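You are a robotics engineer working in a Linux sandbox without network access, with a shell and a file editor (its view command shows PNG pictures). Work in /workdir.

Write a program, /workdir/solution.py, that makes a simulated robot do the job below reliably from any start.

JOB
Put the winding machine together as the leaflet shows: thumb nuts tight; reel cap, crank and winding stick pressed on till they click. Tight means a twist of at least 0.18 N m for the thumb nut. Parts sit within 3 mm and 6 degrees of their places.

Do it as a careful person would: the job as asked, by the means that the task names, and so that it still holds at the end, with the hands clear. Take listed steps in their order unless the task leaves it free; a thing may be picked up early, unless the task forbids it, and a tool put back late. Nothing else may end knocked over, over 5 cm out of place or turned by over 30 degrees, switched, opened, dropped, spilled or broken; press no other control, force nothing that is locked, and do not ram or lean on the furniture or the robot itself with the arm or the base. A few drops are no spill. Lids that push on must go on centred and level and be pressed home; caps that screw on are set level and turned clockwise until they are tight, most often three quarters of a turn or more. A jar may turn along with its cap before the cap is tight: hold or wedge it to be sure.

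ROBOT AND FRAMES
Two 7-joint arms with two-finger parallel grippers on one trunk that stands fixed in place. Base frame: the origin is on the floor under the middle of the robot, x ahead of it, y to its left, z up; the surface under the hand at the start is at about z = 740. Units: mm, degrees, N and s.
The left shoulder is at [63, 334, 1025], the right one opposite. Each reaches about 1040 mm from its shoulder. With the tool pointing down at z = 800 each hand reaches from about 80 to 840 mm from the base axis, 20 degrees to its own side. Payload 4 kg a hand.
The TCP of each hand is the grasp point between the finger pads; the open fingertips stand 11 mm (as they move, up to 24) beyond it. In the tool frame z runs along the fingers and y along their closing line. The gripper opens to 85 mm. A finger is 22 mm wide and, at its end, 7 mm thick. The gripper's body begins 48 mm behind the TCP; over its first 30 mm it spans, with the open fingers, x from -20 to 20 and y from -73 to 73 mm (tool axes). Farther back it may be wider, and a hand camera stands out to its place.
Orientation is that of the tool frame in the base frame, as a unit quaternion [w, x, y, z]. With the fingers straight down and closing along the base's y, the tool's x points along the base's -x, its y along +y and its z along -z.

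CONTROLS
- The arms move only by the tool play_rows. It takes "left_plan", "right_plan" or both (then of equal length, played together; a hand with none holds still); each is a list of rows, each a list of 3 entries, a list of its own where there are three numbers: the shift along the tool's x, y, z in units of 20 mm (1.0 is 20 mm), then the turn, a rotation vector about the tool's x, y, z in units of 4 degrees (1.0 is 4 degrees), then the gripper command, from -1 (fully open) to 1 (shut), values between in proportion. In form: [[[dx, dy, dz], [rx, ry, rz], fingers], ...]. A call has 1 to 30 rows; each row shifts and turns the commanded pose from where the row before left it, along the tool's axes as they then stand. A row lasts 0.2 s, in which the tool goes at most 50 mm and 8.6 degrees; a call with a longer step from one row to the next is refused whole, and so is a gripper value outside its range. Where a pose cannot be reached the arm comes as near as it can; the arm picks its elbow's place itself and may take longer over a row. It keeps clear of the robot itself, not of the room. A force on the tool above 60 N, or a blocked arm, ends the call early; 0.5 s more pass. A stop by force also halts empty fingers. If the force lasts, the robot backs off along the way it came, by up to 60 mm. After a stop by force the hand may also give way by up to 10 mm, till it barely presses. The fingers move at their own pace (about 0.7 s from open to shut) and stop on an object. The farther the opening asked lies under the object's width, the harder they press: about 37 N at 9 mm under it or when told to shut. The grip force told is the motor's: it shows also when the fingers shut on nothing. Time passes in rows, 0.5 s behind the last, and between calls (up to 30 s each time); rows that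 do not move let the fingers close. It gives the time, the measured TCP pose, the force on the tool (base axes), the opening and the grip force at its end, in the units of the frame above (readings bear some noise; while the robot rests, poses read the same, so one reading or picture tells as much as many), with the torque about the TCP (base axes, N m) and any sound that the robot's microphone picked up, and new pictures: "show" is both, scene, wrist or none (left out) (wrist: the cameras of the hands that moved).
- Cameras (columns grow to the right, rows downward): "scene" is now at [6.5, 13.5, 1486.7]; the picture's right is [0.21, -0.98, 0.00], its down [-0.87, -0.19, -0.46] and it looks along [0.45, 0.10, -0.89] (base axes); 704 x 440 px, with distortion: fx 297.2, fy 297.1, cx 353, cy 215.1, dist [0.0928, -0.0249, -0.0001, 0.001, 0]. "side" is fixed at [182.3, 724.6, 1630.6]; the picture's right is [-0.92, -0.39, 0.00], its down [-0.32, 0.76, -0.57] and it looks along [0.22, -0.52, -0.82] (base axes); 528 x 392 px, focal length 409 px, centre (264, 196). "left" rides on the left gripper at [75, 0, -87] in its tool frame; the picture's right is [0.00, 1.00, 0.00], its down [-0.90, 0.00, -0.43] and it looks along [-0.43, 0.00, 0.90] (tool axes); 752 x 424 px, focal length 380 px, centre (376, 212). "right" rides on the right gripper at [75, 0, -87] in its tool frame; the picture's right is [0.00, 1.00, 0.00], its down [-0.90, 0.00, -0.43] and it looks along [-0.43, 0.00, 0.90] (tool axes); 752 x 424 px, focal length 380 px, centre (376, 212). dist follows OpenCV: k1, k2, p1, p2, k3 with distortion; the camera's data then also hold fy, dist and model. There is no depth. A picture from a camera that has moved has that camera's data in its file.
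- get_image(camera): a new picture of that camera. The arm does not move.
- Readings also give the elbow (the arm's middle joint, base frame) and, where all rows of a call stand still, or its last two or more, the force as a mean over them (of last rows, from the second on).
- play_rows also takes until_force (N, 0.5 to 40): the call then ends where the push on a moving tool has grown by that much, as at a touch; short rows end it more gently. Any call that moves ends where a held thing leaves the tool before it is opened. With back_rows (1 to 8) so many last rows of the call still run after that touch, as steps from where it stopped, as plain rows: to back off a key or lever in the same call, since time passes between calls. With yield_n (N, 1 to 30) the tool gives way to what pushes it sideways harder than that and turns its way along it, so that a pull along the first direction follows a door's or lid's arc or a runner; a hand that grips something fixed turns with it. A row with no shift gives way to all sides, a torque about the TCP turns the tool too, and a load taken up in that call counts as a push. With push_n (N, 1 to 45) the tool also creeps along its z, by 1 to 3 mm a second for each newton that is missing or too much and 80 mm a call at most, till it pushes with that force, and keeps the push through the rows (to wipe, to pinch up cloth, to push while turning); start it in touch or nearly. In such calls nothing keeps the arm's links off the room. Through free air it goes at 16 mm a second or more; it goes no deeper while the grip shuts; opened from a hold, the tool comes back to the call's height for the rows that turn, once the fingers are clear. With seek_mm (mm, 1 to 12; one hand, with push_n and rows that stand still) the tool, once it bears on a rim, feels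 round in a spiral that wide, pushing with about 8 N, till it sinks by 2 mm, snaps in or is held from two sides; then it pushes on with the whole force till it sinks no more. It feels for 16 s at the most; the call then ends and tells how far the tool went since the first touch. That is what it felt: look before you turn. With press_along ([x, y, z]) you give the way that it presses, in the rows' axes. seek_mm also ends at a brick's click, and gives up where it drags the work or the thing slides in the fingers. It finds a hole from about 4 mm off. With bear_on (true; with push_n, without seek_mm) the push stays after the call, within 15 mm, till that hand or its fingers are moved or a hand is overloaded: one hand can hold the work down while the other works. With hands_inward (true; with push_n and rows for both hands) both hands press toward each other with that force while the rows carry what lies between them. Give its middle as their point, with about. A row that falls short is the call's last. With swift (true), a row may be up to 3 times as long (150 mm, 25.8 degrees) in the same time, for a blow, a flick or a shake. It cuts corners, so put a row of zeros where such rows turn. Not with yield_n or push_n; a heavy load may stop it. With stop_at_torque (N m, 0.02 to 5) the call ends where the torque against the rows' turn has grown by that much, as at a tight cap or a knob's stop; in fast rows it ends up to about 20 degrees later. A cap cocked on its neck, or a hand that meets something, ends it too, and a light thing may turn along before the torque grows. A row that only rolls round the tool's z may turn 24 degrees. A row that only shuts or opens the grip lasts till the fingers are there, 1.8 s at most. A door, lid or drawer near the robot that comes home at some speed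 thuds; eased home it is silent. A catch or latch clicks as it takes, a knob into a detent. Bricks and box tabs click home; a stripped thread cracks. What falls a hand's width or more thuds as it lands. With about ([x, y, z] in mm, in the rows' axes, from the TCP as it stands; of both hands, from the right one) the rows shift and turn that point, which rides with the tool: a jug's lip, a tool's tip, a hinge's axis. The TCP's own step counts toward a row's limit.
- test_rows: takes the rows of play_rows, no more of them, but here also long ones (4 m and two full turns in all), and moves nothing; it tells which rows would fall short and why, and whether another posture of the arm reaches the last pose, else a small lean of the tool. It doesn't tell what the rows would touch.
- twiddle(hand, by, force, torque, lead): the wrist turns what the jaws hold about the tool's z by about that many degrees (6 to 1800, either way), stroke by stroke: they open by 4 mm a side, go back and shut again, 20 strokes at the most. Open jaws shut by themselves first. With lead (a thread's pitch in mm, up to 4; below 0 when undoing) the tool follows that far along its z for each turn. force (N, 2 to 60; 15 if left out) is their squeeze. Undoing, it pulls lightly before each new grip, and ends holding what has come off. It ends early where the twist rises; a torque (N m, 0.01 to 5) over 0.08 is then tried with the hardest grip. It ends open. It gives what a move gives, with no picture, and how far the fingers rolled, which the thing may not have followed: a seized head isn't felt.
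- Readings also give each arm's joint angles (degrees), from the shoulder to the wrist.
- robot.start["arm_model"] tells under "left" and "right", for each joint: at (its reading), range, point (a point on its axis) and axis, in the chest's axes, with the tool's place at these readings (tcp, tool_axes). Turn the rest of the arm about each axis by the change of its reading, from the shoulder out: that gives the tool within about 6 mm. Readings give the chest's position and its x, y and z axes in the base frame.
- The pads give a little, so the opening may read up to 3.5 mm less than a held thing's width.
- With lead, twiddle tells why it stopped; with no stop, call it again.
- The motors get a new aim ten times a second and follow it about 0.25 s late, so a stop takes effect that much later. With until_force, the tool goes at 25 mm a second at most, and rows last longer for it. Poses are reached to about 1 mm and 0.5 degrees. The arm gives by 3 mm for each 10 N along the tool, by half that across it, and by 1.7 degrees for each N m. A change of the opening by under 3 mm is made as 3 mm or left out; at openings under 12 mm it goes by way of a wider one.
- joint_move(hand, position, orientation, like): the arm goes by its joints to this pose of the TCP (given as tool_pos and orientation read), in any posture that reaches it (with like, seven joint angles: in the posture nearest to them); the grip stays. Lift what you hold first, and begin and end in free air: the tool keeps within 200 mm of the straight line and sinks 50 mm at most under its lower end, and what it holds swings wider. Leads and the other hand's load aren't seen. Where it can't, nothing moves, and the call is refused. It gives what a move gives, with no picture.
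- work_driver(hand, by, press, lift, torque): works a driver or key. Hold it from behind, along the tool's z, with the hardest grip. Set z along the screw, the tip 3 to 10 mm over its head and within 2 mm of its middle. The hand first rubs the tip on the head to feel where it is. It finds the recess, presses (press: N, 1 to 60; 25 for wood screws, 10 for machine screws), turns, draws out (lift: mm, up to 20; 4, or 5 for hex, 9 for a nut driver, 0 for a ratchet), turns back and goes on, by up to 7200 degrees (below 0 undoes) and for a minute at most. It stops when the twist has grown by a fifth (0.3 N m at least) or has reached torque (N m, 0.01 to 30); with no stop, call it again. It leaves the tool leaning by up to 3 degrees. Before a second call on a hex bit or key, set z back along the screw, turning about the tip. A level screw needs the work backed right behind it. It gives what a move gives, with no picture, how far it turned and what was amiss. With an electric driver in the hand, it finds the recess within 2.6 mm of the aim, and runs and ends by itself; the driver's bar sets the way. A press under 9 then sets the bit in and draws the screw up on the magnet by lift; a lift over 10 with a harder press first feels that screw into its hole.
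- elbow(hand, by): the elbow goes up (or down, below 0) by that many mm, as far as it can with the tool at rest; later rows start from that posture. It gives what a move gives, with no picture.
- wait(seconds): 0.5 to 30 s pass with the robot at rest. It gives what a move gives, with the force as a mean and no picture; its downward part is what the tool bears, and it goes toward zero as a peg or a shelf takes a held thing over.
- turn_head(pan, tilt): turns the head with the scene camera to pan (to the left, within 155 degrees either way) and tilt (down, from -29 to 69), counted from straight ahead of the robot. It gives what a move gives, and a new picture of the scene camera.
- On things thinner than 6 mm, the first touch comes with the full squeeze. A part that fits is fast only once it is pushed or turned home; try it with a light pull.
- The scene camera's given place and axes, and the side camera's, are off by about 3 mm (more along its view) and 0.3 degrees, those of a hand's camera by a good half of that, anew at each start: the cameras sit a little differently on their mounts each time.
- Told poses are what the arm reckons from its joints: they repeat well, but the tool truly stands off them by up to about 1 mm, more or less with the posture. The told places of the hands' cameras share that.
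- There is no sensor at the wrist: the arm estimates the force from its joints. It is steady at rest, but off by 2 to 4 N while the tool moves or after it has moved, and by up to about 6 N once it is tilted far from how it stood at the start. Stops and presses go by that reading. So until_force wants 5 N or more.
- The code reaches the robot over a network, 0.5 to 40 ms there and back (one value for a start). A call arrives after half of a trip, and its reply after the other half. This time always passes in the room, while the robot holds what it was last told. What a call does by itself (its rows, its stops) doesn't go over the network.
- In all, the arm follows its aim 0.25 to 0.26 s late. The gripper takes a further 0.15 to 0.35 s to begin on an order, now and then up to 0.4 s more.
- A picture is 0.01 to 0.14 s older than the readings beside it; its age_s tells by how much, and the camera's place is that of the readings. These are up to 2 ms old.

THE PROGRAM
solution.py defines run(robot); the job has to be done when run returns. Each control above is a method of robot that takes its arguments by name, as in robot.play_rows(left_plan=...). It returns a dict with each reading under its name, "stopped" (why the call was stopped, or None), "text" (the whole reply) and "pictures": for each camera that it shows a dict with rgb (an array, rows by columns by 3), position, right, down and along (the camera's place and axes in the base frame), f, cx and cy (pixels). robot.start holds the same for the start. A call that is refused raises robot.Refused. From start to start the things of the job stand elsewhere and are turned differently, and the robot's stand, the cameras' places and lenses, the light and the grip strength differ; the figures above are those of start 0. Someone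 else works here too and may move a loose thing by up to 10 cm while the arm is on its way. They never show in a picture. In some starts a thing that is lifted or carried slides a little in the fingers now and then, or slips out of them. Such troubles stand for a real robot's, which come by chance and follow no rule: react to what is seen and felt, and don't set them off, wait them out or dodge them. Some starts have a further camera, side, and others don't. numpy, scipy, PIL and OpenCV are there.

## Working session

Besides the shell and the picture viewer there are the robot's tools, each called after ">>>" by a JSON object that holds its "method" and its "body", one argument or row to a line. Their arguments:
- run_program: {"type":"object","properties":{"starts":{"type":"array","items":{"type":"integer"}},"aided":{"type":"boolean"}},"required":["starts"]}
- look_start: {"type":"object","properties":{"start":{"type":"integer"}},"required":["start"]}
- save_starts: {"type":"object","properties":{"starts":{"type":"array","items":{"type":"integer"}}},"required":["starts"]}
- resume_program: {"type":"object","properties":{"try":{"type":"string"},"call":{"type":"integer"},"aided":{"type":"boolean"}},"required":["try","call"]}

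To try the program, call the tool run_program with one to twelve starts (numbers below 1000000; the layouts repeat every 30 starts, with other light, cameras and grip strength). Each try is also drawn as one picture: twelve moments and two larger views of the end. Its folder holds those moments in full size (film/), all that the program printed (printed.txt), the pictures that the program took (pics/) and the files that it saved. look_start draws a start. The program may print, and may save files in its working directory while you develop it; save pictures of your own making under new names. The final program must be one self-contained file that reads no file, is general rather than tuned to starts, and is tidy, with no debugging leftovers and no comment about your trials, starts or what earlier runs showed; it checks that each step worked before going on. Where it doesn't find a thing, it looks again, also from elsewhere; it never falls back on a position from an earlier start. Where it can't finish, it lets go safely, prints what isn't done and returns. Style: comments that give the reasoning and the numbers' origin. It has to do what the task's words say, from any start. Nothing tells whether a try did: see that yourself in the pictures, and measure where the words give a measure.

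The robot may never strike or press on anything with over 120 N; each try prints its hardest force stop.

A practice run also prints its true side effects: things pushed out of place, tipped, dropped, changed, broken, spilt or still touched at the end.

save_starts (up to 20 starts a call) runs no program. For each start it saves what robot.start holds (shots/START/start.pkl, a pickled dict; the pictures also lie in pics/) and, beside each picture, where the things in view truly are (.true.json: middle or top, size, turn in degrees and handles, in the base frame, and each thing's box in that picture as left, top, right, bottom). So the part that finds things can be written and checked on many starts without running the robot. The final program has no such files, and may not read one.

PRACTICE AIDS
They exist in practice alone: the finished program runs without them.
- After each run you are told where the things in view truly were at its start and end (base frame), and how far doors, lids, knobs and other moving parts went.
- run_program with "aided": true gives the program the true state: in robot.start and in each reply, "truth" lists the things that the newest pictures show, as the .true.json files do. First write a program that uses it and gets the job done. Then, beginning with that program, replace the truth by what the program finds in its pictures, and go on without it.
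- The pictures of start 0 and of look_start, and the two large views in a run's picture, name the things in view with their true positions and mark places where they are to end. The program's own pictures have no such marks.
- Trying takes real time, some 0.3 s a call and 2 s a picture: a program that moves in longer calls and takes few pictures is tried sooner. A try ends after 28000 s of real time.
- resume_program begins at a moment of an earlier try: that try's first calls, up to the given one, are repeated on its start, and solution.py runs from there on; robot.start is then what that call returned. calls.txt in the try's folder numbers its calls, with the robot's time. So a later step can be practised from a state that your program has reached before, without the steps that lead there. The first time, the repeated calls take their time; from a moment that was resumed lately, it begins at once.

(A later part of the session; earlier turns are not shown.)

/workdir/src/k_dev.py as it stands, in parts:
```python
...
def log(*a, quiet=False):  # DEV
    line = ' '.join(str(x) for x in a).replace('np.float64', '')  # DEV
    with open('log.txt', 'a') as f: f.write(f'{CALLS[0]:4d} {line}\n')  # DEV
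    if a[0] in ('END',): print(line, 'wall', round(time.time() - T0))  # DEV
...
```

```bash
cd /workdir; cat runs/010_start72/log.txt | cut -c1-260; cat runs/010_start72/printed.txt; tail -45 runs/010_start76/log.txt | cut -c1-300
```

```text
   3    keys play_rows {'left_mean force': '[-0.71, -0.76, -0.77]', 'right_mean force': '[0.77, 1.6, 0.73]'}
   4    keys get_image {'taken': ''}
   5    keys play_rows {'left_mean force': '[0.46, -0.29, -0.13]', 'right_mean force': '[0.86, 1.47, 0.73]'}
   6    keys get_image {'taken': ''}
   7    keys play_rows {'left_mean force': '[0.72, -0.59, -0.75]', 'right_mean force': '[0.84, 1.47, 0.76]'}
   8    keys get_image {'taken': ''}
   8 plate left [-1.7  1.   4.5] [476.5 -40.4 750. ] -90.09 0.79
   9    keys play_rows {'left_mean force': '[-0.26, -1.99, -1.03]', 'right_mean force': '[0.41, 1.27, 0.6]'}
  10    keys get_image {'taken': ''}
  11    keys play_rows {'left_mean force': '[0.02, -1.18, -0.69]', 'right_mean force': '[0.16, 1.18, 0.83]'}
  12    keys get_image {'taken': ''}
  13    keys play_rows {'left_mean force': '[-0.68, -1.86, -1.67]', 'right_mean force': '[0.03, 1.16, 0.54]'}
  14    keys get_image {'taken': ''}
  15    keys play_rows {'left_mean force': '[-1.31, -1.61, -1.6]', 'right_mean force': '[-0.22, 1.05, 0.83]'}
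  16    keys get_image {'taken': ''}
  17    keys play_rows {'left_mean force': '[0.01, -2.52, -0.94]', 'right_mean force': '[-0.8, 0.68, 0.6]'}
  18    keys get_image {'taken': ''}
  18 tray left [441.3 259.5 745.1] 0.93
  19    keys play_rows {'left_mean force': '[-0.94, -1.56, -1.39]', 'right_mean force': '[-0.93, 0.5, 0.92]'}
  20    keys play_rows {'left_mean force': '[-1.45, -1.73, -1.04]', 'right_mean force': '[-0.45, 0.91, 0.88]'}
  21    keys get_image {'taken': ''}
  22    keys play_rows {'left_mean force': '[-1.24, -1.58, -1.0]', 'right_mean force': '[-1.32, 0.14, 2.21]'}
  23    keys get_image {'taken': ''}
  24    keys play_rows {'left_mean force': '[-1.08, -1.45, -0.99]', 'right_mean force': '[-0.65, 0.19, 0.03]'}
  25    keys get_image {'taken': ''}
  25 plate right [-2.   0.7 -1.9] [476.  -40.6 750. ] -90.28 0.79
  26    keys play_rows {'left_mean force': '[-0.99, -0.3, -1.07]', 'right_mean force': '[0.54, 1.65, -1.12]'}
  27    keys get_image {'taken': ''}
  28    keys play_rows {'left_mean force': '[-0.72, -0.52, -1.22]', 'right_mean force': '[-0.83, 2.9, 0.52]'}
  29    keys get_image {'taken': ''}
  30    keys play_rows {'left_mean force': '[-0.98, -0.69, -1.12]', 'right_mean force': '[0.09, 1.96, 1.81]'}
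  31    keys get_image {'taken': ''}
  32    keys play_rows {'left_mean force': '[-0.92, -0.65, -0.79]', 'right_mean force': '[-0.4, 1.82, 1.6]'}
  33    keys get_image {'taken': ''}
  34    keys play_rows {'left_mean force': '[-1.19, -0.95, -1.14]', 'right_mean force': '[-1.06, 0.96, 0.15]'}
  35    keys get_image {'taken': ''}
  35 tray right [ 437.3 -361.   745.2] 0.87
  35 found bridge bar [ 527. -366.  762.] 0 0.77
  35 found disc [466. 179. 749.] 0 0.81
  35 found disc [466. 240. 749.] 0 0.78
  35 found cap [431. 329. 753.] 0 0.8
  35 found spring [406. 179. 753.] 0 0.77
  35 found reel [569. 430. 753.] 0 0.62
  35 found stick [ 357. -281.  777.] 0 0.65
  35 found thumb nut [328. 336. 752.] 0 0.7
  35 found roller [482. 420. 752.] 0 0.7
  35 found idler wheel [ 325. -343.  752.] 0 0.66
  35 found thumb nut [346. 179. 752.] 0 0.67
  35 found sleeve [531. 179. 755.] 0 0.68
  35 found spindle wheel [ 442. -286.  769.] 0 0.64
  35 found drive wheel [ 433. -436.  769.] 0 0.57
  35 found crank [ 327. -422.  754.] 100 0.58
  35 found thumb nut [369. 417. 747.] 0 0.63
  35 found sleeve [326. 260. 755.] 0 0.57
  35 found block [ 345. -392.  747.] 11 0.57
  35 > spindle wheel right direct worth 15.8 tilt 0 hand [ 0.   0.  42.9] 0 t 62.4
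  36    keys play_rows {'left_mean force': '[-0.76, -1.31, -1.19]', 'right_mean force': '[0.27, 2.09, 1.36]'}
  37    keys get_image {'taken': ''}
  38    keys play_rows {'left_mean force': '[-0.63, -1.09, -1.11]', 'right_mean force': '[-0.84, 1.16, 1.49]'}
  39    keys get_image {'taken': ''}
  39  see 0.66 [(0.79), (0.69)] [-0.2 -0.2  0. ] [0. 0. 0.]
  40    keys play_rows {'left_mean force': '[-0.58, -1.07, -1.15]', 'right_mean force': '[-0.74, 1.19, 1.88]'}
  41    keys play_rows {'left_mean force': '[-0.57, -1.09, -1.15]', 'right_mean force': '[-1.0, 2.14, 1.86]'}
  42    keys play_rows {'left_mean force': '[-0.59, -1.1, -1.18]', 'right_mean force': '[-0.66, 1.88, 0.4]'}
  43    keys play_rows {'left_mean force': '[-0.43, -1.15, -1.38]', 'right_mean force': '[1.52, 1.04, 1.51]'}
  44    keys play_rows {'left_mean force': '[-0.47, -1.15, -1.36]', 'right_mean force': '[0.76, 1.2, 1.39]'}
  45    keys play_rows {'left_mean force': '[-0.48, -1.15, -1.36]', 'right_mean force': '[0.68, 1.21, 1.43]'}
  46    keys play_rows {'left_mean force': '[-0.5, -1.18, -1.35]', 'right_mean force': '[1.74, 1.18, 0.84]'}
  47    keys play_rows {'left_mean force': '[-0.5, -1.23, -1.35]', 'right_mean force': '[1.57, 1.13, 0.22]'}
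  47  grip 12.1 [1.5 1.1 0. ] [0.1 0.  0.8]
  48    keys get_image {'taken': ''}
  48   gripped 12.1 [ 0.2 -0.   0.7] [ 0. -0. -0.] 0.65
  49    keys play_rows {'left_mean force': '[-0.52, -1.22, -1.36]', 'right_mean force': '[0.99, 0.39, -1.98]'}
  50    keys play_rows {'left_mean force': '[0.18, -1.39, -1.65]', 'right_mean force': '[-0.47, 0.96, 0.53]'}
  51    keys get_image {'taken': ''}
  51   hover 12.1 [0.5 0.2 0.1] [-0.1 -0.3 -0. ] 0.75
  51    slides [0.75 0.74 0.65 0.44] [0.4 0.1 0.2]
  51  plate [0.  0.3 0.2] 0.83
  52    keys play_rows {'left_mean force': '[0.18, -1.35, -1.67]', 'right_mean force': '[-0.41, 0.84, 0.48]'}
  53    keys play_rows {'left_mean force': '[0.19, -1.35, -1.69]', 'right_mean force': '[-0.06, 1.08, -0.33]'}
  54    keys play_rows {'left_mean force': '[0.16, -1.36, -1.67]', 'right_mean force': '[0.69, 1.23, -0.38]'}
  55    keys play_rows {'left_mean force': '[0.07, -1.36, -1.7]', 'right_mean force': '[2.96, 0.25, 7.72]', 'stopped in row 13 (right hand)': 'the force on the tool changed by as much as was asked; the commanded pose now li'}
  55  down [ 0.3  0.4 -0.2] [2.2 0.7 4.5] stopped in row 13 (right hand): the force on the tool changed by as much as was asked; the commanded pose now 
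  56    keys play_rows {'left_mean force': '[0.14, -1.33, -1.73]', 'right_mean force': '[1.27, 0.7, 4.01]'}
  57    keys play_rows {'left_mean force': '[0.14, -1.3, -1.73]', 'right_mean force': '[-0.57, 0.39, 0.74]'}
  58    keys get_image {'taken': ''}
  58  seen [ 0.4 -0.2 -1.3] 0.78 0.53
  58 > idler wheel left direct worth 13.7 tilt 0 hand [ 0.   0.  25.2] 0 t 122.3
  59    keys play_rows {'left_mean force': '[-0.18, -1.39, -1.22]', 'right_mean force': '[-1.19, 2.4, 1.04]'}
  60    keys play_rows {'left hand out of reach, approached as far as the arm can': 'row 18 (row 18: the arm would meet the other arm; short by 38.0 mm and 4.0 degre'}
  60 travel stopped the arm fell short [ 372. -242.  887.] [ 372. -316.  867.]
  61    keys play_rows {'left_mean force': '[-1.36, -0.67, -1.13]', 'right_mean force': '[-0.92, 2.07, -0.29]'}
  62    keys play_rows {'left_mean force': '[-1.5, -0.65, -2.1]', 'right_mean force': '[-0.42, 0.9, -0.79]'}
  63    keys get_image {'taken': ''}
  64    keys play_rows {'left_mean force': '[-1.08, -0.34, -2.13]', 'right_mean force': '[-0.58, 2.81, -0.13]'}
  65    keys get_image {'taken': ''}
  66    keys play_rows {'left_mean force': '[-1.84, -0.56, -2.47]', 'right_mean force': '[0.99, 3.4, 0.6]'}
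  67    keys get_image {'taken': ''}
  68    keys play_rows {'left_mean force': '[-2.41, -1.02, -2.6]', 'right_mean force': '[-1.55, 0.78, 0.4]'}
  69    keys get_image {'taken': ''}
  70    keys play_rows {'left_mean force': '[-2.56, -1.02, -2.62]', 'right_mean force': '[-0.9, 1.5, 1.02]'}
  71    keys get_image {'taken': ''}
  71 > idler wheel left direct worth 13.7 tilt 0 hand [ 0.   0.  25.2] 0 t 143.6
  72    keys play_rows {'left_mean force': '[-1.23, -1.05, -3.3]', 'right_mean force': '[-0.47, 0.35, -0.17]'}
  73    keys play_rows {'left hand out of reach, approached as far as the arm can': 'row 18 (row 18: the arm would meet the other arm; short by 39.0 mm and 4.0 degre'}
  73 travel stopped the arm fell short [ 374. -243.  890.] [ 372. -316.  867.]
  74    keys play_rows {'left_mean force': '[-0.3, -0.88, -2.06]', 'right_mean force': '[0.29, 1.15, -0.66]'}
  75    keys play_rows {'left_mean force': '[0.04, -0.43, -2.44]', 'right_mean force': '[-0.44, -0.02, 0.23]'}
  76    keys get_image {'taken': ''}
  77    keys play_rows {'left_mean force': '[0.49, -1.18, -1.77]', 'right_mean force': '[-1.01, 1.65, -3.01]'}
  78    keys get_image {'taken': ''}
  79    keys play_rows {'left_mean force': '[0.32, -1.04, -1.4]', 'right_mean force': '[-0.02, 2.32, 0.06]'}
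  80    keys get_image {'taken': ''}
  81    keys play_rows {'left_mean force': '[0.44, -0.98, -1.44]', 'right_mean force': '[-0.15, 4.02, 1.57]'}
  82    keys get_image {'taken': ''}
  83    keys play_rows {'left_mean force': '[0.06, -0.72, -1.72]', 'right_mean force': '[-0.35, 1.5, 0.2]'}
  84    keys get_image {'taken': ''}
  84 > idler wheel left direct worth 13.7 tilt 0 hand [ 0.   0.  25.2] 0 t 164.0
  85    keys play_rows {'left_mean force': '[-0.21, -1.07, -2.2]', 'right_mean force': '[-0.14, 1.63, 1.61]'}
  86    keys play_rows {'left hand out of reach, approached as far as the arm can': 'row 18 (row 18: the arm would meet the other arm; short by 36.0 mm and 4.0 degre'}
  86 travel stopped the arm fell short [ 372. -245.  888.] [ 372. -316.  867.]
  87    keys play_rows {'left_mean force': '[-0.36, -1.14, -1.28]', 'right_mean force': '[0.64, 2.06, 1.6]'}
  88    keys play_rows {'left_mean force': '[-0.92, -1.01, -1.33]', 'right_mean force': '[0.34, -0.45, 0.1]'}
  89    keys get_image {'taken': ''}
  90    keys play_rows {'left_mean force': '[-0.81, -1.56, -1.72]', 'right_mean force': '[-0.83, 1.2, 0.21]'}
  91    keys get_image {'taken': ''}
  92    keys play_rows {'left_mean force': '[-0.47, -1.32, -2.06]', 'right_mean force': '[0.11, 2.11, 0.23]'}
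  93    keys get_image {'taken': ''}
  94    keys play_rows {'left_mean force': '[-0.5, -1.18, -2.12]', 'right_mean force': '[0.84, 1.78, 1.91]'}
  95    keys get_image {'taken': ''}
  96    keys play_rows {'left_mean force': '[-0.67, -1.2, -1.75]', 'right_mean force': '[0.68, 0.83, 1.79]'}
  97    keys get_image {'taken': ''}
  97 > idler wheel left direct worth 13.7 tilt 0 hand [ 0.   0.  25.2] 0 t 184.9
  98    keys play_rows {'left_mean force': '[-0.83, -1.25, -1.59]', 'right_mean force': '[-1.08, 0.89, 0.9]'}
  99    keys play_rows {'left hand out of reach, approached as far as the arm can': 'row 18 (row 18: the arm would meet the other arm; short by 36.0 mm and 4.0 degre'}
  99 travel stopped the arm fell short [ 373. -245.  890.] [ 372. -316.  867.]
 100    keys play_rows {'left_mean force': '[-0.13, -1.11, -0.8]', 'right_mean force': '[-0.99, 0.58, 0.94]'}
 101    keys play_rows {'left_mean force': '[-0.39, -0.8, -1.57]', 'right_mean force': '[-1.64, -0.16, 0.22]'}
 102    keys get_image {'taken': ''}
 103    keys play_rows {'left_mean force': '[-0.72, -1.01, -1.33]', 'right_mean force': '[0.34, 1.06, 1.36]'}
 104    keys get_image {'taken': ''}
 105    keys play_rows {'left_mean force': '[-0.59, -1.16, -1.57]', 'right_mean force': '[0.11, 3.08, 0.54]'}
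 106    keys get_image {'taken': ''}
 107    keys play_rows {'left_mean force': '[-0.17, -1.4, -1.66]', 'right_mean force': '[1.08, 1.97, -0.29]'}
 108    keys get_image {'taken': ''}
 109    keys play_rows {'left_mean force': '[-0.67, -0.53, -1.3]', 'right_mean force': '[0.68, 2.91, 1.05]'}
 110    keys get_image {'taken': ''}
 110 > idler wheel left direct worth 13.7 tilt 0 hand [ 0.   0.  25.2] 0 t 205.3
 111    keys play_rows {'left_mean force': '[-0.57, -0.66, -1.62]', 'right_mean force': '[-1.23, 1.26, 2.32]'}
 112    keys play_rows {'left hand out of reach, approached as far as the arm can': 'row 18 (row 18: the arm would meet the other arm; short by 34.0 mm and 3.0 degre'}
 112 travel stopped the arm fell short [ 372. -248.  888.] [ 372. -316.  867.]
 113    keys play_rows {'left_mean force': '[-0.31, -1.45, -1.4]', 'right_mean force': '[-0.46, 1.6, 2.89]'}
 114    keys play_rows {'left_mean force': '[-0.17, -1.52, -1.0]', 'right_mean force': '[-0.41, 1.27, 0.4]'}
 115    keys get_image {'taken': ''}
 116    keys play_rows {'left_mean force': '[0.36, -0.91, -0.58]', 'right_mean force': '[-1.47, 3.39, 0.07]'}
 117    keys get_image {'taken': ''}
 118    keys play_rows {'left_mean force': '[1.25, -0.83, -1.4]', 'right_mean force': '[-0.42, 2.54, 0.69]'}
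 119    keys get_image {'taken': ''}
 120    keys play_rows {'left_mean force': '[0.89, -1.06, -1.54]', 'right_mean force': '[-0.05, 2.11, 0.67]'}
 121    keys get_image {'taken': ''}
 122    keys play_rows {'left_mean force': '[0.83, -0.92, -1.45]', 'right_mean force': '[0.02, 1.32, 0.22]'}
 123    keys get_image {'taken': ''}
 123 > idler wheel left direct worth 13.7 tilt 0 hand [ 0.   0.  25.2] 0 t 226.1
 124    keys play_rows {'left_mean force': '[0.06, -0.72, -0.51]', 'right_mean force': '[0.21, 2.63, 1.09]'}
 125    keys play_rows {'left hand out of reach, approached as far as the arm can': 'row 18 (row 18: the arm would meet the other arm; short by 34.0 mm and 3.0 degre'}
 125 travel stopped the arm fell short [ 372. -248.  889.] [ 372. -316.  867.]
 126    keys play_rows {'left_mean force': '[-0.2, -1.91, -0.83]', 'right_mean force': '[0.82, 2.67, 0.93]'}
 127    keys play_rows {'left_mean force': '[-0.73, -0.47, -1.15]', 'right_mean force': '[0.32, 1.14, 1.29]'}
 128    keys get_image {'taken': ''}
 129    keys play_rows {'left_mean force': '[-0.75, 0.09, -1.26]', 'right_mean force': '[0.01, 1.63, 1.49]'}
 130    keys get_image {'taken': ''}
 131    keys play_rows {'left_mean force': '[-1.53, -0.38, -0.94]', 'right_mean force': '[1.12, 2.34, 2.21]'}
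 132    keys get_image {'taken': ''}
 133    keys play_rows {'left_mean force': '[-0.97, -0.62, -0.33]', 'right_mean force': '[0.72, 2.07, 1.11]'}
 134    keys get_image {'taken': ''}
 135    keys play_rows {'left_mean force': '[-0.78, -0.79, -0.56]', 'right_mean force': '[-0.58, 2.43, 0.28]'}
 136    keys get_image {'taken': ''}
 136 > idler wheel left direct worth 13.7 tilt 0 hand [ 0.   0.  25.2] 0 t 246.4
 137    keys play_rows {'left_mean force': '[-0.9, -0.92, -0.68]', 'right_mean force': '[-0.4, 1.16, 0.59]'}
 138    keys play_rows {'left hand out of reach, approached as far as the arm can': 'row 18 (row 18: the arm would meet the other arm; short by 32.0 mm and 3.0 degre'}
 138 travel stopped the arm fell short [ 372. -249.  888.] [ 372. -317.  867.]
 139    keys play_rows {'left_mean force': '[-0.71, -1.44, -0.82]', 'right_mean force': '[-0.51, -0.02, 1.81]'}
 140    keys play_rows {'left_mean force': '[-0.76, -1.99, -1.34]', 'right_mean force': '[-0.68, 1.81, 0.35]'}
 141    keys get_image {'taken': ''}
 142    keys play_rows {'left_mean force': '[-0.57, -1.59, -1.43]', 'right_mean force': '[-0.25, 1.41, 1.42]'}
 143    keys get_image {'taken': ''}
 144    keys play_rows {'left_mean force': '[-0.86, -1.41, -1.09]', 'right_mean force': '[0.93, 1.96, 1.32]'}
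 145    keys get_image {'taken': ''}
 146    keys play_rows {'left_mean force': '[-1.21, -1.5, -1.16]', 'right_mean force': '[-0.65, 1.71, -1.51]'}
 147    keys get_image {'taken': ''}
 148    keys play_rows {'left_mean force': '[-1.16, -1.68, -1.05]', 'right_mean force': '[0.01, 1.86, -0.75]'}
 149    keys get_image {'taken': ''}
 149 > idler wheel left direct worth 13.7 tilt 0 hand [ 0.   0.  25.2] 0 t 268.2
 150    keys play_rows {'left_mean force': '[-0.27, -1.45, -1.52]', 'right_mean force': '[-0.77, 1.6, -0.26]'}
 151    keys play_rows {'left hand out of reach, approached as far as the arm can': 'row 18 (row 18: the arm would meet the other arm; short by 32.0 mm and 3.0 degre'}
 151 travel stopped the arm fell short [ 372. -248.  888.] [ 372. -316.  867.]
 152    keys play_rows {'left_mean force': '[0.19, -1.27, -1.93]', 'right_mean force': '[-0.97, 2.45, 0.51]'}
 153    keys play_rows {'left_mean force': '[-0.18, -2.32, -1.75]', 'right_mean force': '[0.01, 1.02, 0.18]'}
 154    keys get_image {'taken': ''}
 155    keys play_rows {'left_mean force': '[-0.77, -1.66, -2.02]', 'right_mean force': '[-0.66, 0.35, 1.5]'}
 156    keys get_image {'taken': ''}
 157    keys play_rows {'left_mean force': '[-1.31, -1.87, -2.09]', 'right_mean force': '[-0.22, 2.65, -0.7]'}
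 158    keys get_image {'taken': ''}
 159    keys play_rows {'left_mean force': '[-1.61, -1.56, -1.82]', 'right_mean force': '[-0.83, 0.12, -0.01]'}
 160    keys get_image {'taken': ''}
 161    keys play_rows {'left_mean force': '[-1.09, -1.68, -1.74]', 'right_mean force': '[-0.15, 2.04, 0.69]'}
 162    keys get_image {'taken': ''}
 162 > idler wheel left direct worth 13.7 tilt 0 hand [ 0.   0.  25.2] 0 t 288.4
 163    keys play_rows {'left_mean force': '[-1.0, -0.74, -2.26]', 'right_mean force': '[-0.16, 2.01, -0.69]'}
 164    keys play_rows {'left hand out of reach, approached as far as the arm can': 'row 18 (row 18: the arm would meet the other arm; short by 34.0 mm and 3.0 degre'}
 164 travel stopped the arm fell short [ 373. -248.  889.] [ 372. -316.  867.]
 165    keys play_rows {'left_mean force': '[-0.23, -1.32, -0.61]', 'right_mean force': '[0.23, 1.52, 0.69]'}
 166    keys play_rows {'left_mean force': '[0.42, -1.6, -0.67]', 'right_mean force': '[-0.74, 0.39, -0.45]'}
 167    keys get_image {'taken': ''}
 168    keys play_rows {'left_mean force': '[0.56, -2.22, -1.11]', 'right_mean force': '[-1.7, 1.91, -0.4]'}
 169    keys get_image {'taken': ''}
 170    keys play_rows {'left_mean force': '[0.28, -1.77, -0.97]', 'right_mean force': '[0.34, 1.72, 1.14]'}
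 171    keys get_image {'taken': ''}
 172    keys play_rows {'left_mean force': '[0.13, -1.63, -0.99]', 'right_mean force': '[-1.78, 2.75, -2.0]'}
 173    keys get_image {'taken': ''}
 174    keys play_rows {'left_mean force': '[-0.32, -1.4, -1.29]', 'right_mean force': '[-0.15, 2.04, -0.48]'}
 175    keys get_image {'taken': ''}
 175 > idler wheel left direct worth 13.7 tilt 0 hand [ 0.   0.  25.2] 0 t 308.6
 176    keys play_rows {'left_mean force': '[-0.39, -0.91, -1.25]', 'right_mean force': '[-1.25, -0.13, 0.18]'}
 177    keys play_rows {'left hand out of reach, approached as far as the arm can': 'row 18 (row 18: the arm would meet the other arm; short by 32.0 mm and 3.0 degre'}
 177 travel stopped the arm fell short [ 373. -249.  889.] [ 372. -317.  867.]
 178    keys play_rows {'left_mean force': '[0.84, -1.46, -1.08]', 'right_mean force': '[-2.25, 0.28, 0.77]'}
 179    keys play_rows {'left_mean force': '[0.83, -1.26, -1.07]', 'right_mean force': '[-2.21, 0.45, 0.73]'}
 180    keys play_rows {'left_mean force': '[0.83, -1.3, -1.09]', 'right_mean force': '[-2.21, 0.44, 0.74]'}
 180 END 1 322.7
Trying again: the left arm was stopped on its way (the arm fell short).
Trying again: the left arm was stopped on its way (the arm fell short).
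Trying again: the left arm was stopped on its way (the arm fell short).
Trying again: the left arm was stopped on its way (the arm fell short).
Trying again: the left arm was stopped on its way (the arm fell short).
Trying again: the left arm was stopped on its way (the arm fell short).
Trying again: the left arm was stopped on its way (the arm fell short).
Trying again: the left arm was stopped on its way (the arm fell short).
Trying again: the left arm was stopped on its way (the arm fell short).
Trying again: the left arm was stopped on its way (the arm fell short).
Stopped: the idler wheel could not be fitted. Not done: idler wheel on the idler pin; drive wheel on the drive pin; sleeve on the left stud pin; sleeve on the right stud pin; bridge bar over the studs; thumb nut on the left stud pin; thumb nut on the right stud pin; disc on the tension pin; disc on the tension pin; spring on the tension pin; thumb nut on the tension pin; roller on the roller pin; reel on the reel pin; cap on the reel pin; crank on the drive pin; stick on the spindle pin.
END 1 322.7 wall 625
 770    keys play_rows {'left_mean force': '[0.72, -0.95, -1.4]', 'right_mean force': '[-0.13, -0.36, -0.29]'}
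 771    keys play_rows {'left_mean force': '[-0.34, -1.8, -0.08]', 'right_mean force': '[-0.51, -0.34, -0.54]'}
 772    keys get_image {'taken': ''}
 773    keys play_rows {'left_mean force': '[-0.59, -1.38, -1.41]', 'right_mean force': '[-0.59, -0.41, -0.51]'}
 774    keys get_image {'taken': ''}
 774  see 0.74 [(0.9), (0.76)] [-0.8  0.2  2.4] [0. 0. 0.]
 775    keys play_rows {'left_mean force': '[0.2, -1.77, -0.94]', 'right_mean force': '[-0.58, -0.44, -0.54]'}
 776    keys play_rows {'left_mean force': '[-0.19, -2.15, -0.88]', 'right_mean force': '[-0.59, -0.45, -0.54]'}
 777    keys play_rows {'left_mean force': '[-0.13, -1.08, -1.08]', 'right_mean force': '[-0.62, -0.44, -0.55]'}
 778    keys play_rows {'left_mean force': '[-1.18, -1.55, 0.52]', 'right_mean force': '[-0.54, -0.41, -0.6]'}
 779    keys play_rows {'left_mean force': '[-1.14, -1.51, 0.85]', 'right_mean force': '[-0.54, -0.44, -0.58]'}
 779  grip 27.7 [-1.  -1.6  1. ] [-0.1  0.  -0.1]
 780    keys get_image {'taken': ''}
 780   gripped 27.7 [-0.   0.1  0.8] [-0.2  0.2 -0. ] 0.81
 781    keys play_rows {'left_mean force': '[-1.21, -2.79, -1.39]', 'right_mean force': '[-0.53, -0.41, -0.62]'}
 782    keys play_rows {'left_mean force': '[0.14, -1.94, -2.21]', 'right_mean force': '[-0.13, -0.9, -0.27]'}
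 783    keys get_image {'taken': ''}
 783   hover 27.7 [0.  0.  0.8] [-0.1  0.3 -0. ] 0.82
 783    slides [0.82 0.81 0.76 0.4 ] [0.1 0.  0.7]
 783  plate [0.4 0.1 0.1] 0.86
 784    keys play_rows {'left_mean force': '[0.39, -2.57, -1.9]', 'right_mean force': '[-0.18, -0.95, -0.28]'}
 785    keys play_rows {'left_mean force': '[0.3, -2.23, -1.97]', 'right_mean force': '[-0.18, -0.92, -0.27]'}
 786    keys play_rows {'left_mean force': '[0.97, -2.39, -2.09]', 'right_mean force': '[-0.19, -0.91, -0.23]'}
 787    keys play_rows {'stopped in row 7 (left hand)': 'the force on the tool changed by as much as was asked; the commanded pose now li'}
 787  down [-0.2 -0.2 13.9] [-0.1 -2.3 -1. ] stopped in row 7 (left hand): the force on the tool changed by as much as was asked; the commanded pose now li
 788    keys play_rows {'left_mean force': '[-2.66, -2.22, 6.31]', 'right_mean force': '[-0.29, -0.71, -0.28]', 'the left tool went since the first touch': '[1.4, 0.8, -1.6]'}
 788  seek [ 0.3 -2.2 11.5] [-7.2 -3.   7.6] the left tool went since the first touch: [1.4, 0.8, -1.6]
 789    keys play_rows {'left_mean force': '[-2.88, -3.35, -4.87]', 'right_mean force': '[-0.3, -0.3, -0.36]'}
 790    keys play_rows {'left_mean force': '[-0.85, -2.33, -0.17]', 'right_mean force': '[-0.06, -0.32, -0.12]'}
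 791    keys get_image {'taken': ''}
 791   hover 27.7 [-0.5  0.   0.1] [-0.8 -0.2 -0. ] 0.8
 791    slides [0.65 0.67 0.44 0.5 ] [-0.1 -0.1 -0.7]
 791  plate [-0.3 -0.2  0.1] 0.84
 792    keys play_rows {'left_mean force': '[-0.45, -2.62, 2.55]', 'right_mean force': '[-0.11, -0.3, -0.02]'}
 793    keys play_rows {'left_mean force': '[-0.57, -2.46, -1.58]', 'right_mean force': '[-0.09, -0.29, 0.0]'}
 794    keys play_rows {'left_mean force': '[-1.38, -2.58, -2.09]', 'right_mean force': '[-0.1, -0.29, 0.0]'}
 795    keys play_rows {'stopped in row 6 (left hand)': 'the force on the tool changed by as much as was asked; the commanded pose now li'}
 795  down [-0.1 -0.6 13.5] [-0.9 -0.5 -2.1] stopped in row 6 (left hand): the force on the tool changed by as much as was asked; the commanded pose now li
 796    keys play_rows {'left_mean force': '[-1.44, -1.26, 6.04]', 'right_mean force': '[-0.35, -0.39, -0.16]', 'the left tool went since the first touch': '[1.9, 0.2, -1.8]'}
 796  seek [-0.4 -2.6 11.1] [-5.  -2.3  7.5] the left tool went since the first touch: [1.9, 0.2, -1.8]
 797    keys play_rows {'left_mean force': '[-2.63, -2.48, -4.75]', 'right_mean force': '[-0.77, -0.37, -0.22]'}
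 798    keys play_rows {'left_mean force': '[-0.57, -2.25, -0.8]', 'right_mean force': '[-0.03, -0.3, -0.12]'}
 799    keys play_rows {'left_mean force': '[-0.2, -2.51, -1.09]', 'right_mean force': '[-0.03, -0.3, -0.14]'}
 800    keys play_rows {'left_mean force': '[-0.2, -2.49, -1.08]', 'right_mean force': '[-0.01, -0.29, -0.13]'}
 800 END 16 2019.8
```

```bash
cd /workdir; grep -v ' keys ' runs/010_start76/log.txt | awk '$1>=395' | cut -c1-210 | head -90
```

```text
 396  down [ 0.2 -0.   0.8] [ 0.3 -2.3 -0.4] stopped in row 6 (left hand): the force on the tool changed by as much as was asked; the commanded pose now li
 399  seen [ 0.5 -0.3  0.2] 0.79 0.84
 399 > cap left direct worth 14.7 tilt 0 hand [ 0.   0.  27.8] 0 t 1087.7
 403  see 0.75 [(0.88), (0.74)] [0. 0. 0.] [0. 0. 0.]
 411  grip 17.5 [-0.6 -2.1 -1. ] [-0.4  0.   0.3]
 412   gripped 17.5 [-0.5  0.   0.8] [-0.  -1.2  0. ] 0.71
 415   hover 17.5 [-0.4  0.   0.8] [-0. -1.  0.] 0.78
 415    slides [0.78 0.77 0.75 0.3 ] [-0.2  0.   0.5]
 415  plate [-0.2  0.2  0. ] 0.9
 419  down [-0.  -0.1  3.1] [-0.3 -0.9  0.1] stopped in row 10 (left hand): the force on the tool changed by as much as was asked; the commanded pose now l
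 420   press 20 [-0.1 -0.3  2.7] [-6.   2.4 20.8] 
 421   press 45 [-0.6  0.1 -5.2] [-11.2   6.2  45.1] heard: snap
 424  seen [ 0.2 -0.1  1.8] 0.75 0.72
 424 > crank right direct worth 12.8 tilt 1 hand [ 0.   0.  25.8] 0 t 1124.3
 429  see 0.68 [(0.79), (0.65)] [0.1 0.2 0. ] [-0.6 -0.5  0.3]
 433  grip 20.1 [ 0.5  0.1 -0.9] [0.  0.  0.4]
 434   gripped 20.1 [ 0.5 -0.  -2.5] [0.1 0.8 1. ] 0.73
 437   hover 20.1 [ 0.6 -0.  -2.6] [0.1 1.5 1.2] 0.77
 437    slides [0.74 0.65 0.5  0.42] [ 0.3  0.  -2.1]
 437  plate [-0.4 -0.4  0.1] 0.89
 441  down [-1.2  0.3  7.2] [ 0.3 -0.2  1. ] stopped in row 9 (right hand): the force on the tool changed by as much as was asked; the commanded pose now l
 442   press 20 [-1.6  0.7  5.6] [-4.2 -1.9 18.9] 
 443   press 45 [-2.5  0.5 -8.4] [-13.2  -5.9  46.5] 
 446  seen [-0.1  0.7  1.2] 0.53 0.67
 446 > stick right direct worth 14.0 tilt 0 hand [ 0.   0.  26.2] 0 t 1160.0
 450  see 0.82 [(0.9), (0.75)] [0.4 0.4 0. ] [0. 0. 0.]
 455  grip 28.1 [ 1.  -0.6  0.8] [-0.3  0.   0.1]
 456   gripped 28.1 [ 0.2 -0.  -1.8] [ 0.1 -0.3  0. ] 0.93
 459   hover 28.1 [ 0.1  0.  -1.7] [ 0.  -0.3  0. ] 0.93
 459    slides [0.92 0.87 0.76 0.36] [ 0.   0.  -1.5]
 459  plate [ 0.1 -0.2  0.2] 0.84
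 463  down [-0.4  0.2 13.1] [ 1.5 -1.4  0.2] stopped in row 7 (right hand): the force on the tool changed by as much as was asked; the commanded pose now l
 464  seek [-2.2 -0.6 10.7] [-0.1 -3.2  9.6] the right tool went since the first touch: [-1.0, 1.4, -2.3]
 467   hover 27.7 [ 0.3  0.1 -1.7] [ 0.5 -0.5 -0. ] 0.9
 467    slides [0.8  0.57 0.55 0.47] [ 0.   0.1 -1.2]
 467  plate [-0.1  0.1 -0.2] 0.86
 471  down [-1.   0.5 13.9] [-0.7 -0.4 -0.5] stopped in row 7 (right hand): the force on the tool changed by as much as was asked; the commanded pose now l
 472  seek [ 0.4  0.8 12. ] [0.5 2.3 6.5] the right tool went since the first touch: [0.1, -1.3, -1.8]
 475   hover 27.7 [-0.  -0.1 -0.7] [ 0.2 -0.1  0. ] 0.9
 475    slides [0.9  0.87 0.81 0.34] [-0.  -0.1 -0.6]
 479  down [-0.   0.3  2. ] [-0.2  0.4  0. ] stopped in row 5 (right hand): the force on the tool changed by as much as was asked; the commanded pose now l
 481 > stick left direct worth 14.7 tilt 0 hand [ 0.   0.  26.2] 0 t 1243.8
 486  see 0.73 [(0.89), (0.74)] [-0.4 -0.1  2.4] [0. 0. 0.]
 491  grip 27.7 [-1.2 -2.1 -0.3] [ 0.3  0.  -0. ]
 492   gripped 27.7 [0.2 0.1 0.5] [-0.   0.4 -0. ] 0.81
 495   hover 27.7 [0.2 0.1 0.6] [-0.1  0.5 -0. ] 0.83
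 495    slides [0.83 0.82 0.79 0.44] [0.2 0.1 0.5]
 495  plate [-0.   0.   0.2] 0.85
 499  down [-1.  -0.4 13.4] [ 0.  -2.5 -1.5] stopped in row 7 (left hand): the force on the tool changed by as much as was asked; the commanded pose now li
 500  seek [-2.1 -2.2 11.3] [-5.2  1.5  7.6] the left tool went since the first touch: [1.5, -1.3, -1.8]
 503   hover 27.7 [-0.1  0.  -0.4] [-0.6 -0.6 -0. ] 0.82
 503    slides [0.78 0.7  0.55 0.4 ] [-0.1 -0.  -0.5]
 503  plate [-0.1 -0.  -0.1] 0.84
 507  down [-0.6 -0.6 12.8] [-0.5 -0.8 -2.4] stopped in row 7 (left hand): the force on the tool changed by as much as was asked; the commanded pose now li
 508  seek [-1.7 -1.7 11.1] [-3.   0.2  4.7] the left tool went since the first touch: [1.3, -1.4, -1.7]
 511   hover 27.7 [-0.2  0.2 -0.4] [-0.3 -0.1 -0. ] 0.81
 511    slides [0.8  0.77 0.71 0.27] [-0.2  0.1 -0.3]
 515  down [-0.8 -0.1  1.7] [-1.3 -0.6 -0.5] stopped in row 5 (left hand): the force on the tool changed by as much as was asked; the commanded pose now li
 517 > stick right direct worth 14.6 tilt 0 hand [ 0.   0.  26.2] 0 t 1332.3
 522  see 0.57 [(0.69), (0.61)] [ 2.2 -0.9  0. ] [0. 0. 0.]
 527  grip 27.7 [ 0.6 -0.2  0.3] [-0.2  0.  -0.6]
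 528   gripped 27.7 [ 0.4  0.  -2. ] [ 0.1 -0.2  0. ] 0.87
 531   hover 27.7 [ 0.3  0.1 -2.1] [ 0.1 -0.3 -0. ] 0.92
 531    slides [0.9  0.84 0.49 0.32] [ 0.2  0.  -1.8]
 531  plate [0.4 0.1 0.1] 0.86
 535  down [-0.3  0.7 17.1] [-0.7  0.6  1.4] stopped in row 6 (right hand): the force on the tool changed by as much as was asked; the commanded pose now l
 536  seek [ 0.2 -0.  11.7] [-0.1  0.2  6.6] the right tool went since the first touch: [-0.7, -1.0, -3.8]
 539   hover 27.7 [ 0.3  0.  -0.9] [ 0.4 -0.3 -0. ] 0.93
 539    slides [0.91 0.84 0.48 0.47] [ 0.3  0.  -0.8]
 539  plate [-0.3 -0.3 -0.3] 0.88
 543  down [-0.4  0.4 17.8] [ 0.1 -0.5  0.8] stopped in row 5 (right hand): the force on the tool changed by as much as was asked; the commanded pose now l
 544  seek [-0.4  1.  11.9] [-4.1  0.7  8.9] the right tool went since the first touch: [0.2, 0.1, -5.6]
 547   hover 27.7 [-0.1 -0.2 -0.8] [-0.1 -0.2  0. ] 0.89
 547    slides [0.88 0.85 0.75 0.4 ] [-0.1 -0.1 -0.7]
 551  down [-0.   0.4  1.9] [ 0.6 -0.4  0.9] stopped in row 5 (right hand): the force on the tool changed by as much as was asked; the commanded pose now l
 553 > stick left direct worth 14.7 tilt 0 hand [ 0.   0.  26.2] 0 t 1418.9
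 558  see 0.74 [(0.88), (0.76)] [0.1 0.1 2.5] [0. 0. 0.]
 563  grip 27.7 [ 0.3 -2.1  0.6] [-0.4  0.  -0.2]
 564   gripped 27.7 [0.5 0.1 0.8] [-0.   0.7  0. ] 0.82
 567   hover 27.7 [0.5 0.  0.8] [0.  0.6 0. ] 0.82
 567    slides [0.82 0.81 0.77 0.46] [0.6 0.  0.8]
 567  plate [0.  0.1 0.2] 0.85
 571  down [-0.6 -0.8 13.3] [-2.  -1.5 -0.5] stopped in row 7 (left hand): the force on the tool changed by as much as was asked; the commanded pose now li
 572  seek [ 0.  -2.2 11.5] [-5.1 -2.4  8.4] the left tool went since the first touch: [1.5, 1.0, -1.6]
 575   hover 27.7 [-0.  -0.1 -1.2] [-0.7 -0.5 -0. ] 0.66
 575    slides [0.53 0.51 0.41 0.44] [-0.4 -0.1 -0.4]
 575  plate [-0.1 -0.2 -0. ] 0.84
 579  down [ 0.2 -0.3 13.2] [-1.9 -2.5 -1.4] stopped in row 6 (left hand): the force on the tool changed by as much as was asked; the commanded pose now li
 580  seek [ 1.9 -0.6 10.9] [-2.5 -4.2  7.8] the left tool went since the first touch: [0.0, 1.7, -2.1]
 583   hover 27.7 [-0.1  0.1 -0.9] [-0.4 -0.   0. ] 0.74
```

```bash
cd /workdir; for s in 63 76; do echo == $s; grep -v ' keys ' runs/010_start$s/log.txt | grep -n -i -E 'heard|press' | sed -E 's/stopped in row[^|]*//' | cut -c1-200; grep -c heard runs/010_start$s/log.txt; done; ls runs/010_start76; grep -i -n 'heard' runs/010_start76/log.txt | grep keys | cut -c1-60,150-400 | head
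```

```text
== 63
199: 515   press 20 [-0.1 -0.   2.6] [-6.5  4.8 18. ] heard: snap
200: 516   press 45 [-1.5 -0.2 -4.6] [-15.9   9.1  44.7] 
217: 563   press 20 [-0.4  1.3  5.4] [-4.7  0.  20.4] heard: snap
218: 564   press 45 [-1.6  2.9  4.4] [-14.2  -2.6  43.9] 
228: 585  seek [-0.1  0.7  8.4] [0.  0.1 0.1] the right tool went since the first touch: [-0.1, -0.1, -0.4] | heard: snap | 
229: 586   press 20 [-1.1  2.8  6. ] [-4.6 -0.6 18.5] 
230: 587   press 45 [-2.1  3.2 -1.3] [-14.4  -4.8  44.8] 
6
== 76
173: 420   press 20 [-0.1 -0.3  2.7] [-6.   2.4 20.8] 
174: 421   press 45 [-0.6  0.1 -5.2] [-11.2   6.2  45.1] heard: snap
184: 442   press 20 [-1.6  0.7  5.6] [-4.2 -1.9 18.9] 
185: 443   press 45 [-2.5  0.5 -8.4] [-13.2  -5.9  46.5] 
2
calls.txt
film
film.png
log.txt
pics
printed.txt
solution.py
575: 421    keys play_rows {'left_mean force': '[-9.75, 5.05
```

```bash
cd /workdir; grep -v ' keys ' runs/010_start63/log.txt | grep -E 'stroke|twiddle|> thumb' | sed -E 's/np.float64//g' | cut -c1-250 | head -40
```

```text
 200 > thumb nut right direct worth 14.3 tilt 0 hand [ 0.   0.  28.4] 0 t 341.5
 224   stroke [ 0.2 -0.2  4.4] 18.5 [1.5 1.4 0. ] [-1.7  0.5  5. ] [0.05, 0.26, 0.0] None 387.3
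 231   stroke [ 0.4 -0.1  0.8] 17.9 [0.1 0.1 0.3] [1.1 0.9 0.3] [0.06, 0.18, -0.01] stopped in row 14 (right hand): the torque grew by the amount asked; the commanded pose is 413.7
 237   twiddle [ 0.9 -0.1 -1.8] 38.4 fingers rolled: 900.0 | strokes: 6 486.8
 238   twiddle [ 0.6  0.2 -3.2] 38.4 fingers rolled: 643.0 | strokes: 7 | stopped: the twist at the wrist rose to the torque asked for 552.6
 241 > thumb nut right direct worth 13.6 tilt 0 hand [ 0.   0.  28.4] 0 t 554.9
 256 > thumb nut right direct worth 13.6 tilt 0 hand [ 0.   0.  28.4] 0 t 575.2
 281   stroke [ 0.1 -0.   3.8] 18.7 [0.7 2.6 2.1] [-0.4  0.2  5.2] [0.26, -0.04, 0.02] None 626.5
 288   stroke [1.1 0.6 2.7] 18.4 [1.4 2.1 0.4] [0.5 0.4 0.7] [0.03, 0.15, 0.07] stopped in row 8 (right hand): the torque grew by the amount asked; the commanded pose is  645.1
 294   twiddle [0.2 0.1 1.4] 38.9 fingers rolled: 900.0 | strokes: 6 715.8
 295   twiddle [ 0.8 -0.  -0.1] 38.9 fingers rolled: 808.0 | strokes: 7 | stopped: the twist at the wrist rose to the torque asked for 786.2
 377 > thumb nut left direct worth 14.6 tilt 0 hand [ 0.   0.  28.4] 0 t 905.1
 401   stroke [-0.  -0.5  6.4] 18.4 [-0.1 -0.1  0.9] [-0.1  1.3  4.2] [-0.03, 0.14, 0.16] None 953.3
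 408   stroke [-0.5  0.   4.3] 18.5 [ 0.6  0.1 -0.6] [-0.5  1.   3.5] [0.12, 0.07, 0.17] None 975.4
 415   stroke [ 0.1 -0.1  2.6] 18.0 [ 0.  -0.2  0.1] [-1.6  1.3  6. ] [0.13, -0.05, 0.09] None 999.2
 422   stroke [-0.2 -0.1  2. ] 18.1 [-0.2 -0.4 -0.5] [-0.5 -1.2 -1.7] [0.27, -0.09, -0.03] stopped in row 2 (left hand): the torque grew by the amount asked; the commanded pose is n 1013.5
 428   twiddle [ 0.1  0.1 -1.1] 38.4 fingers rolled: 900.0 | strokes: 6 1082.6
 429   twiddle [ 0.2 -0.3 -2.6] 38.4 fingers rolled: 290.0 | strokes: 5 | stopped: the twist at the wrist rose to the torque asked for 1121.2
```

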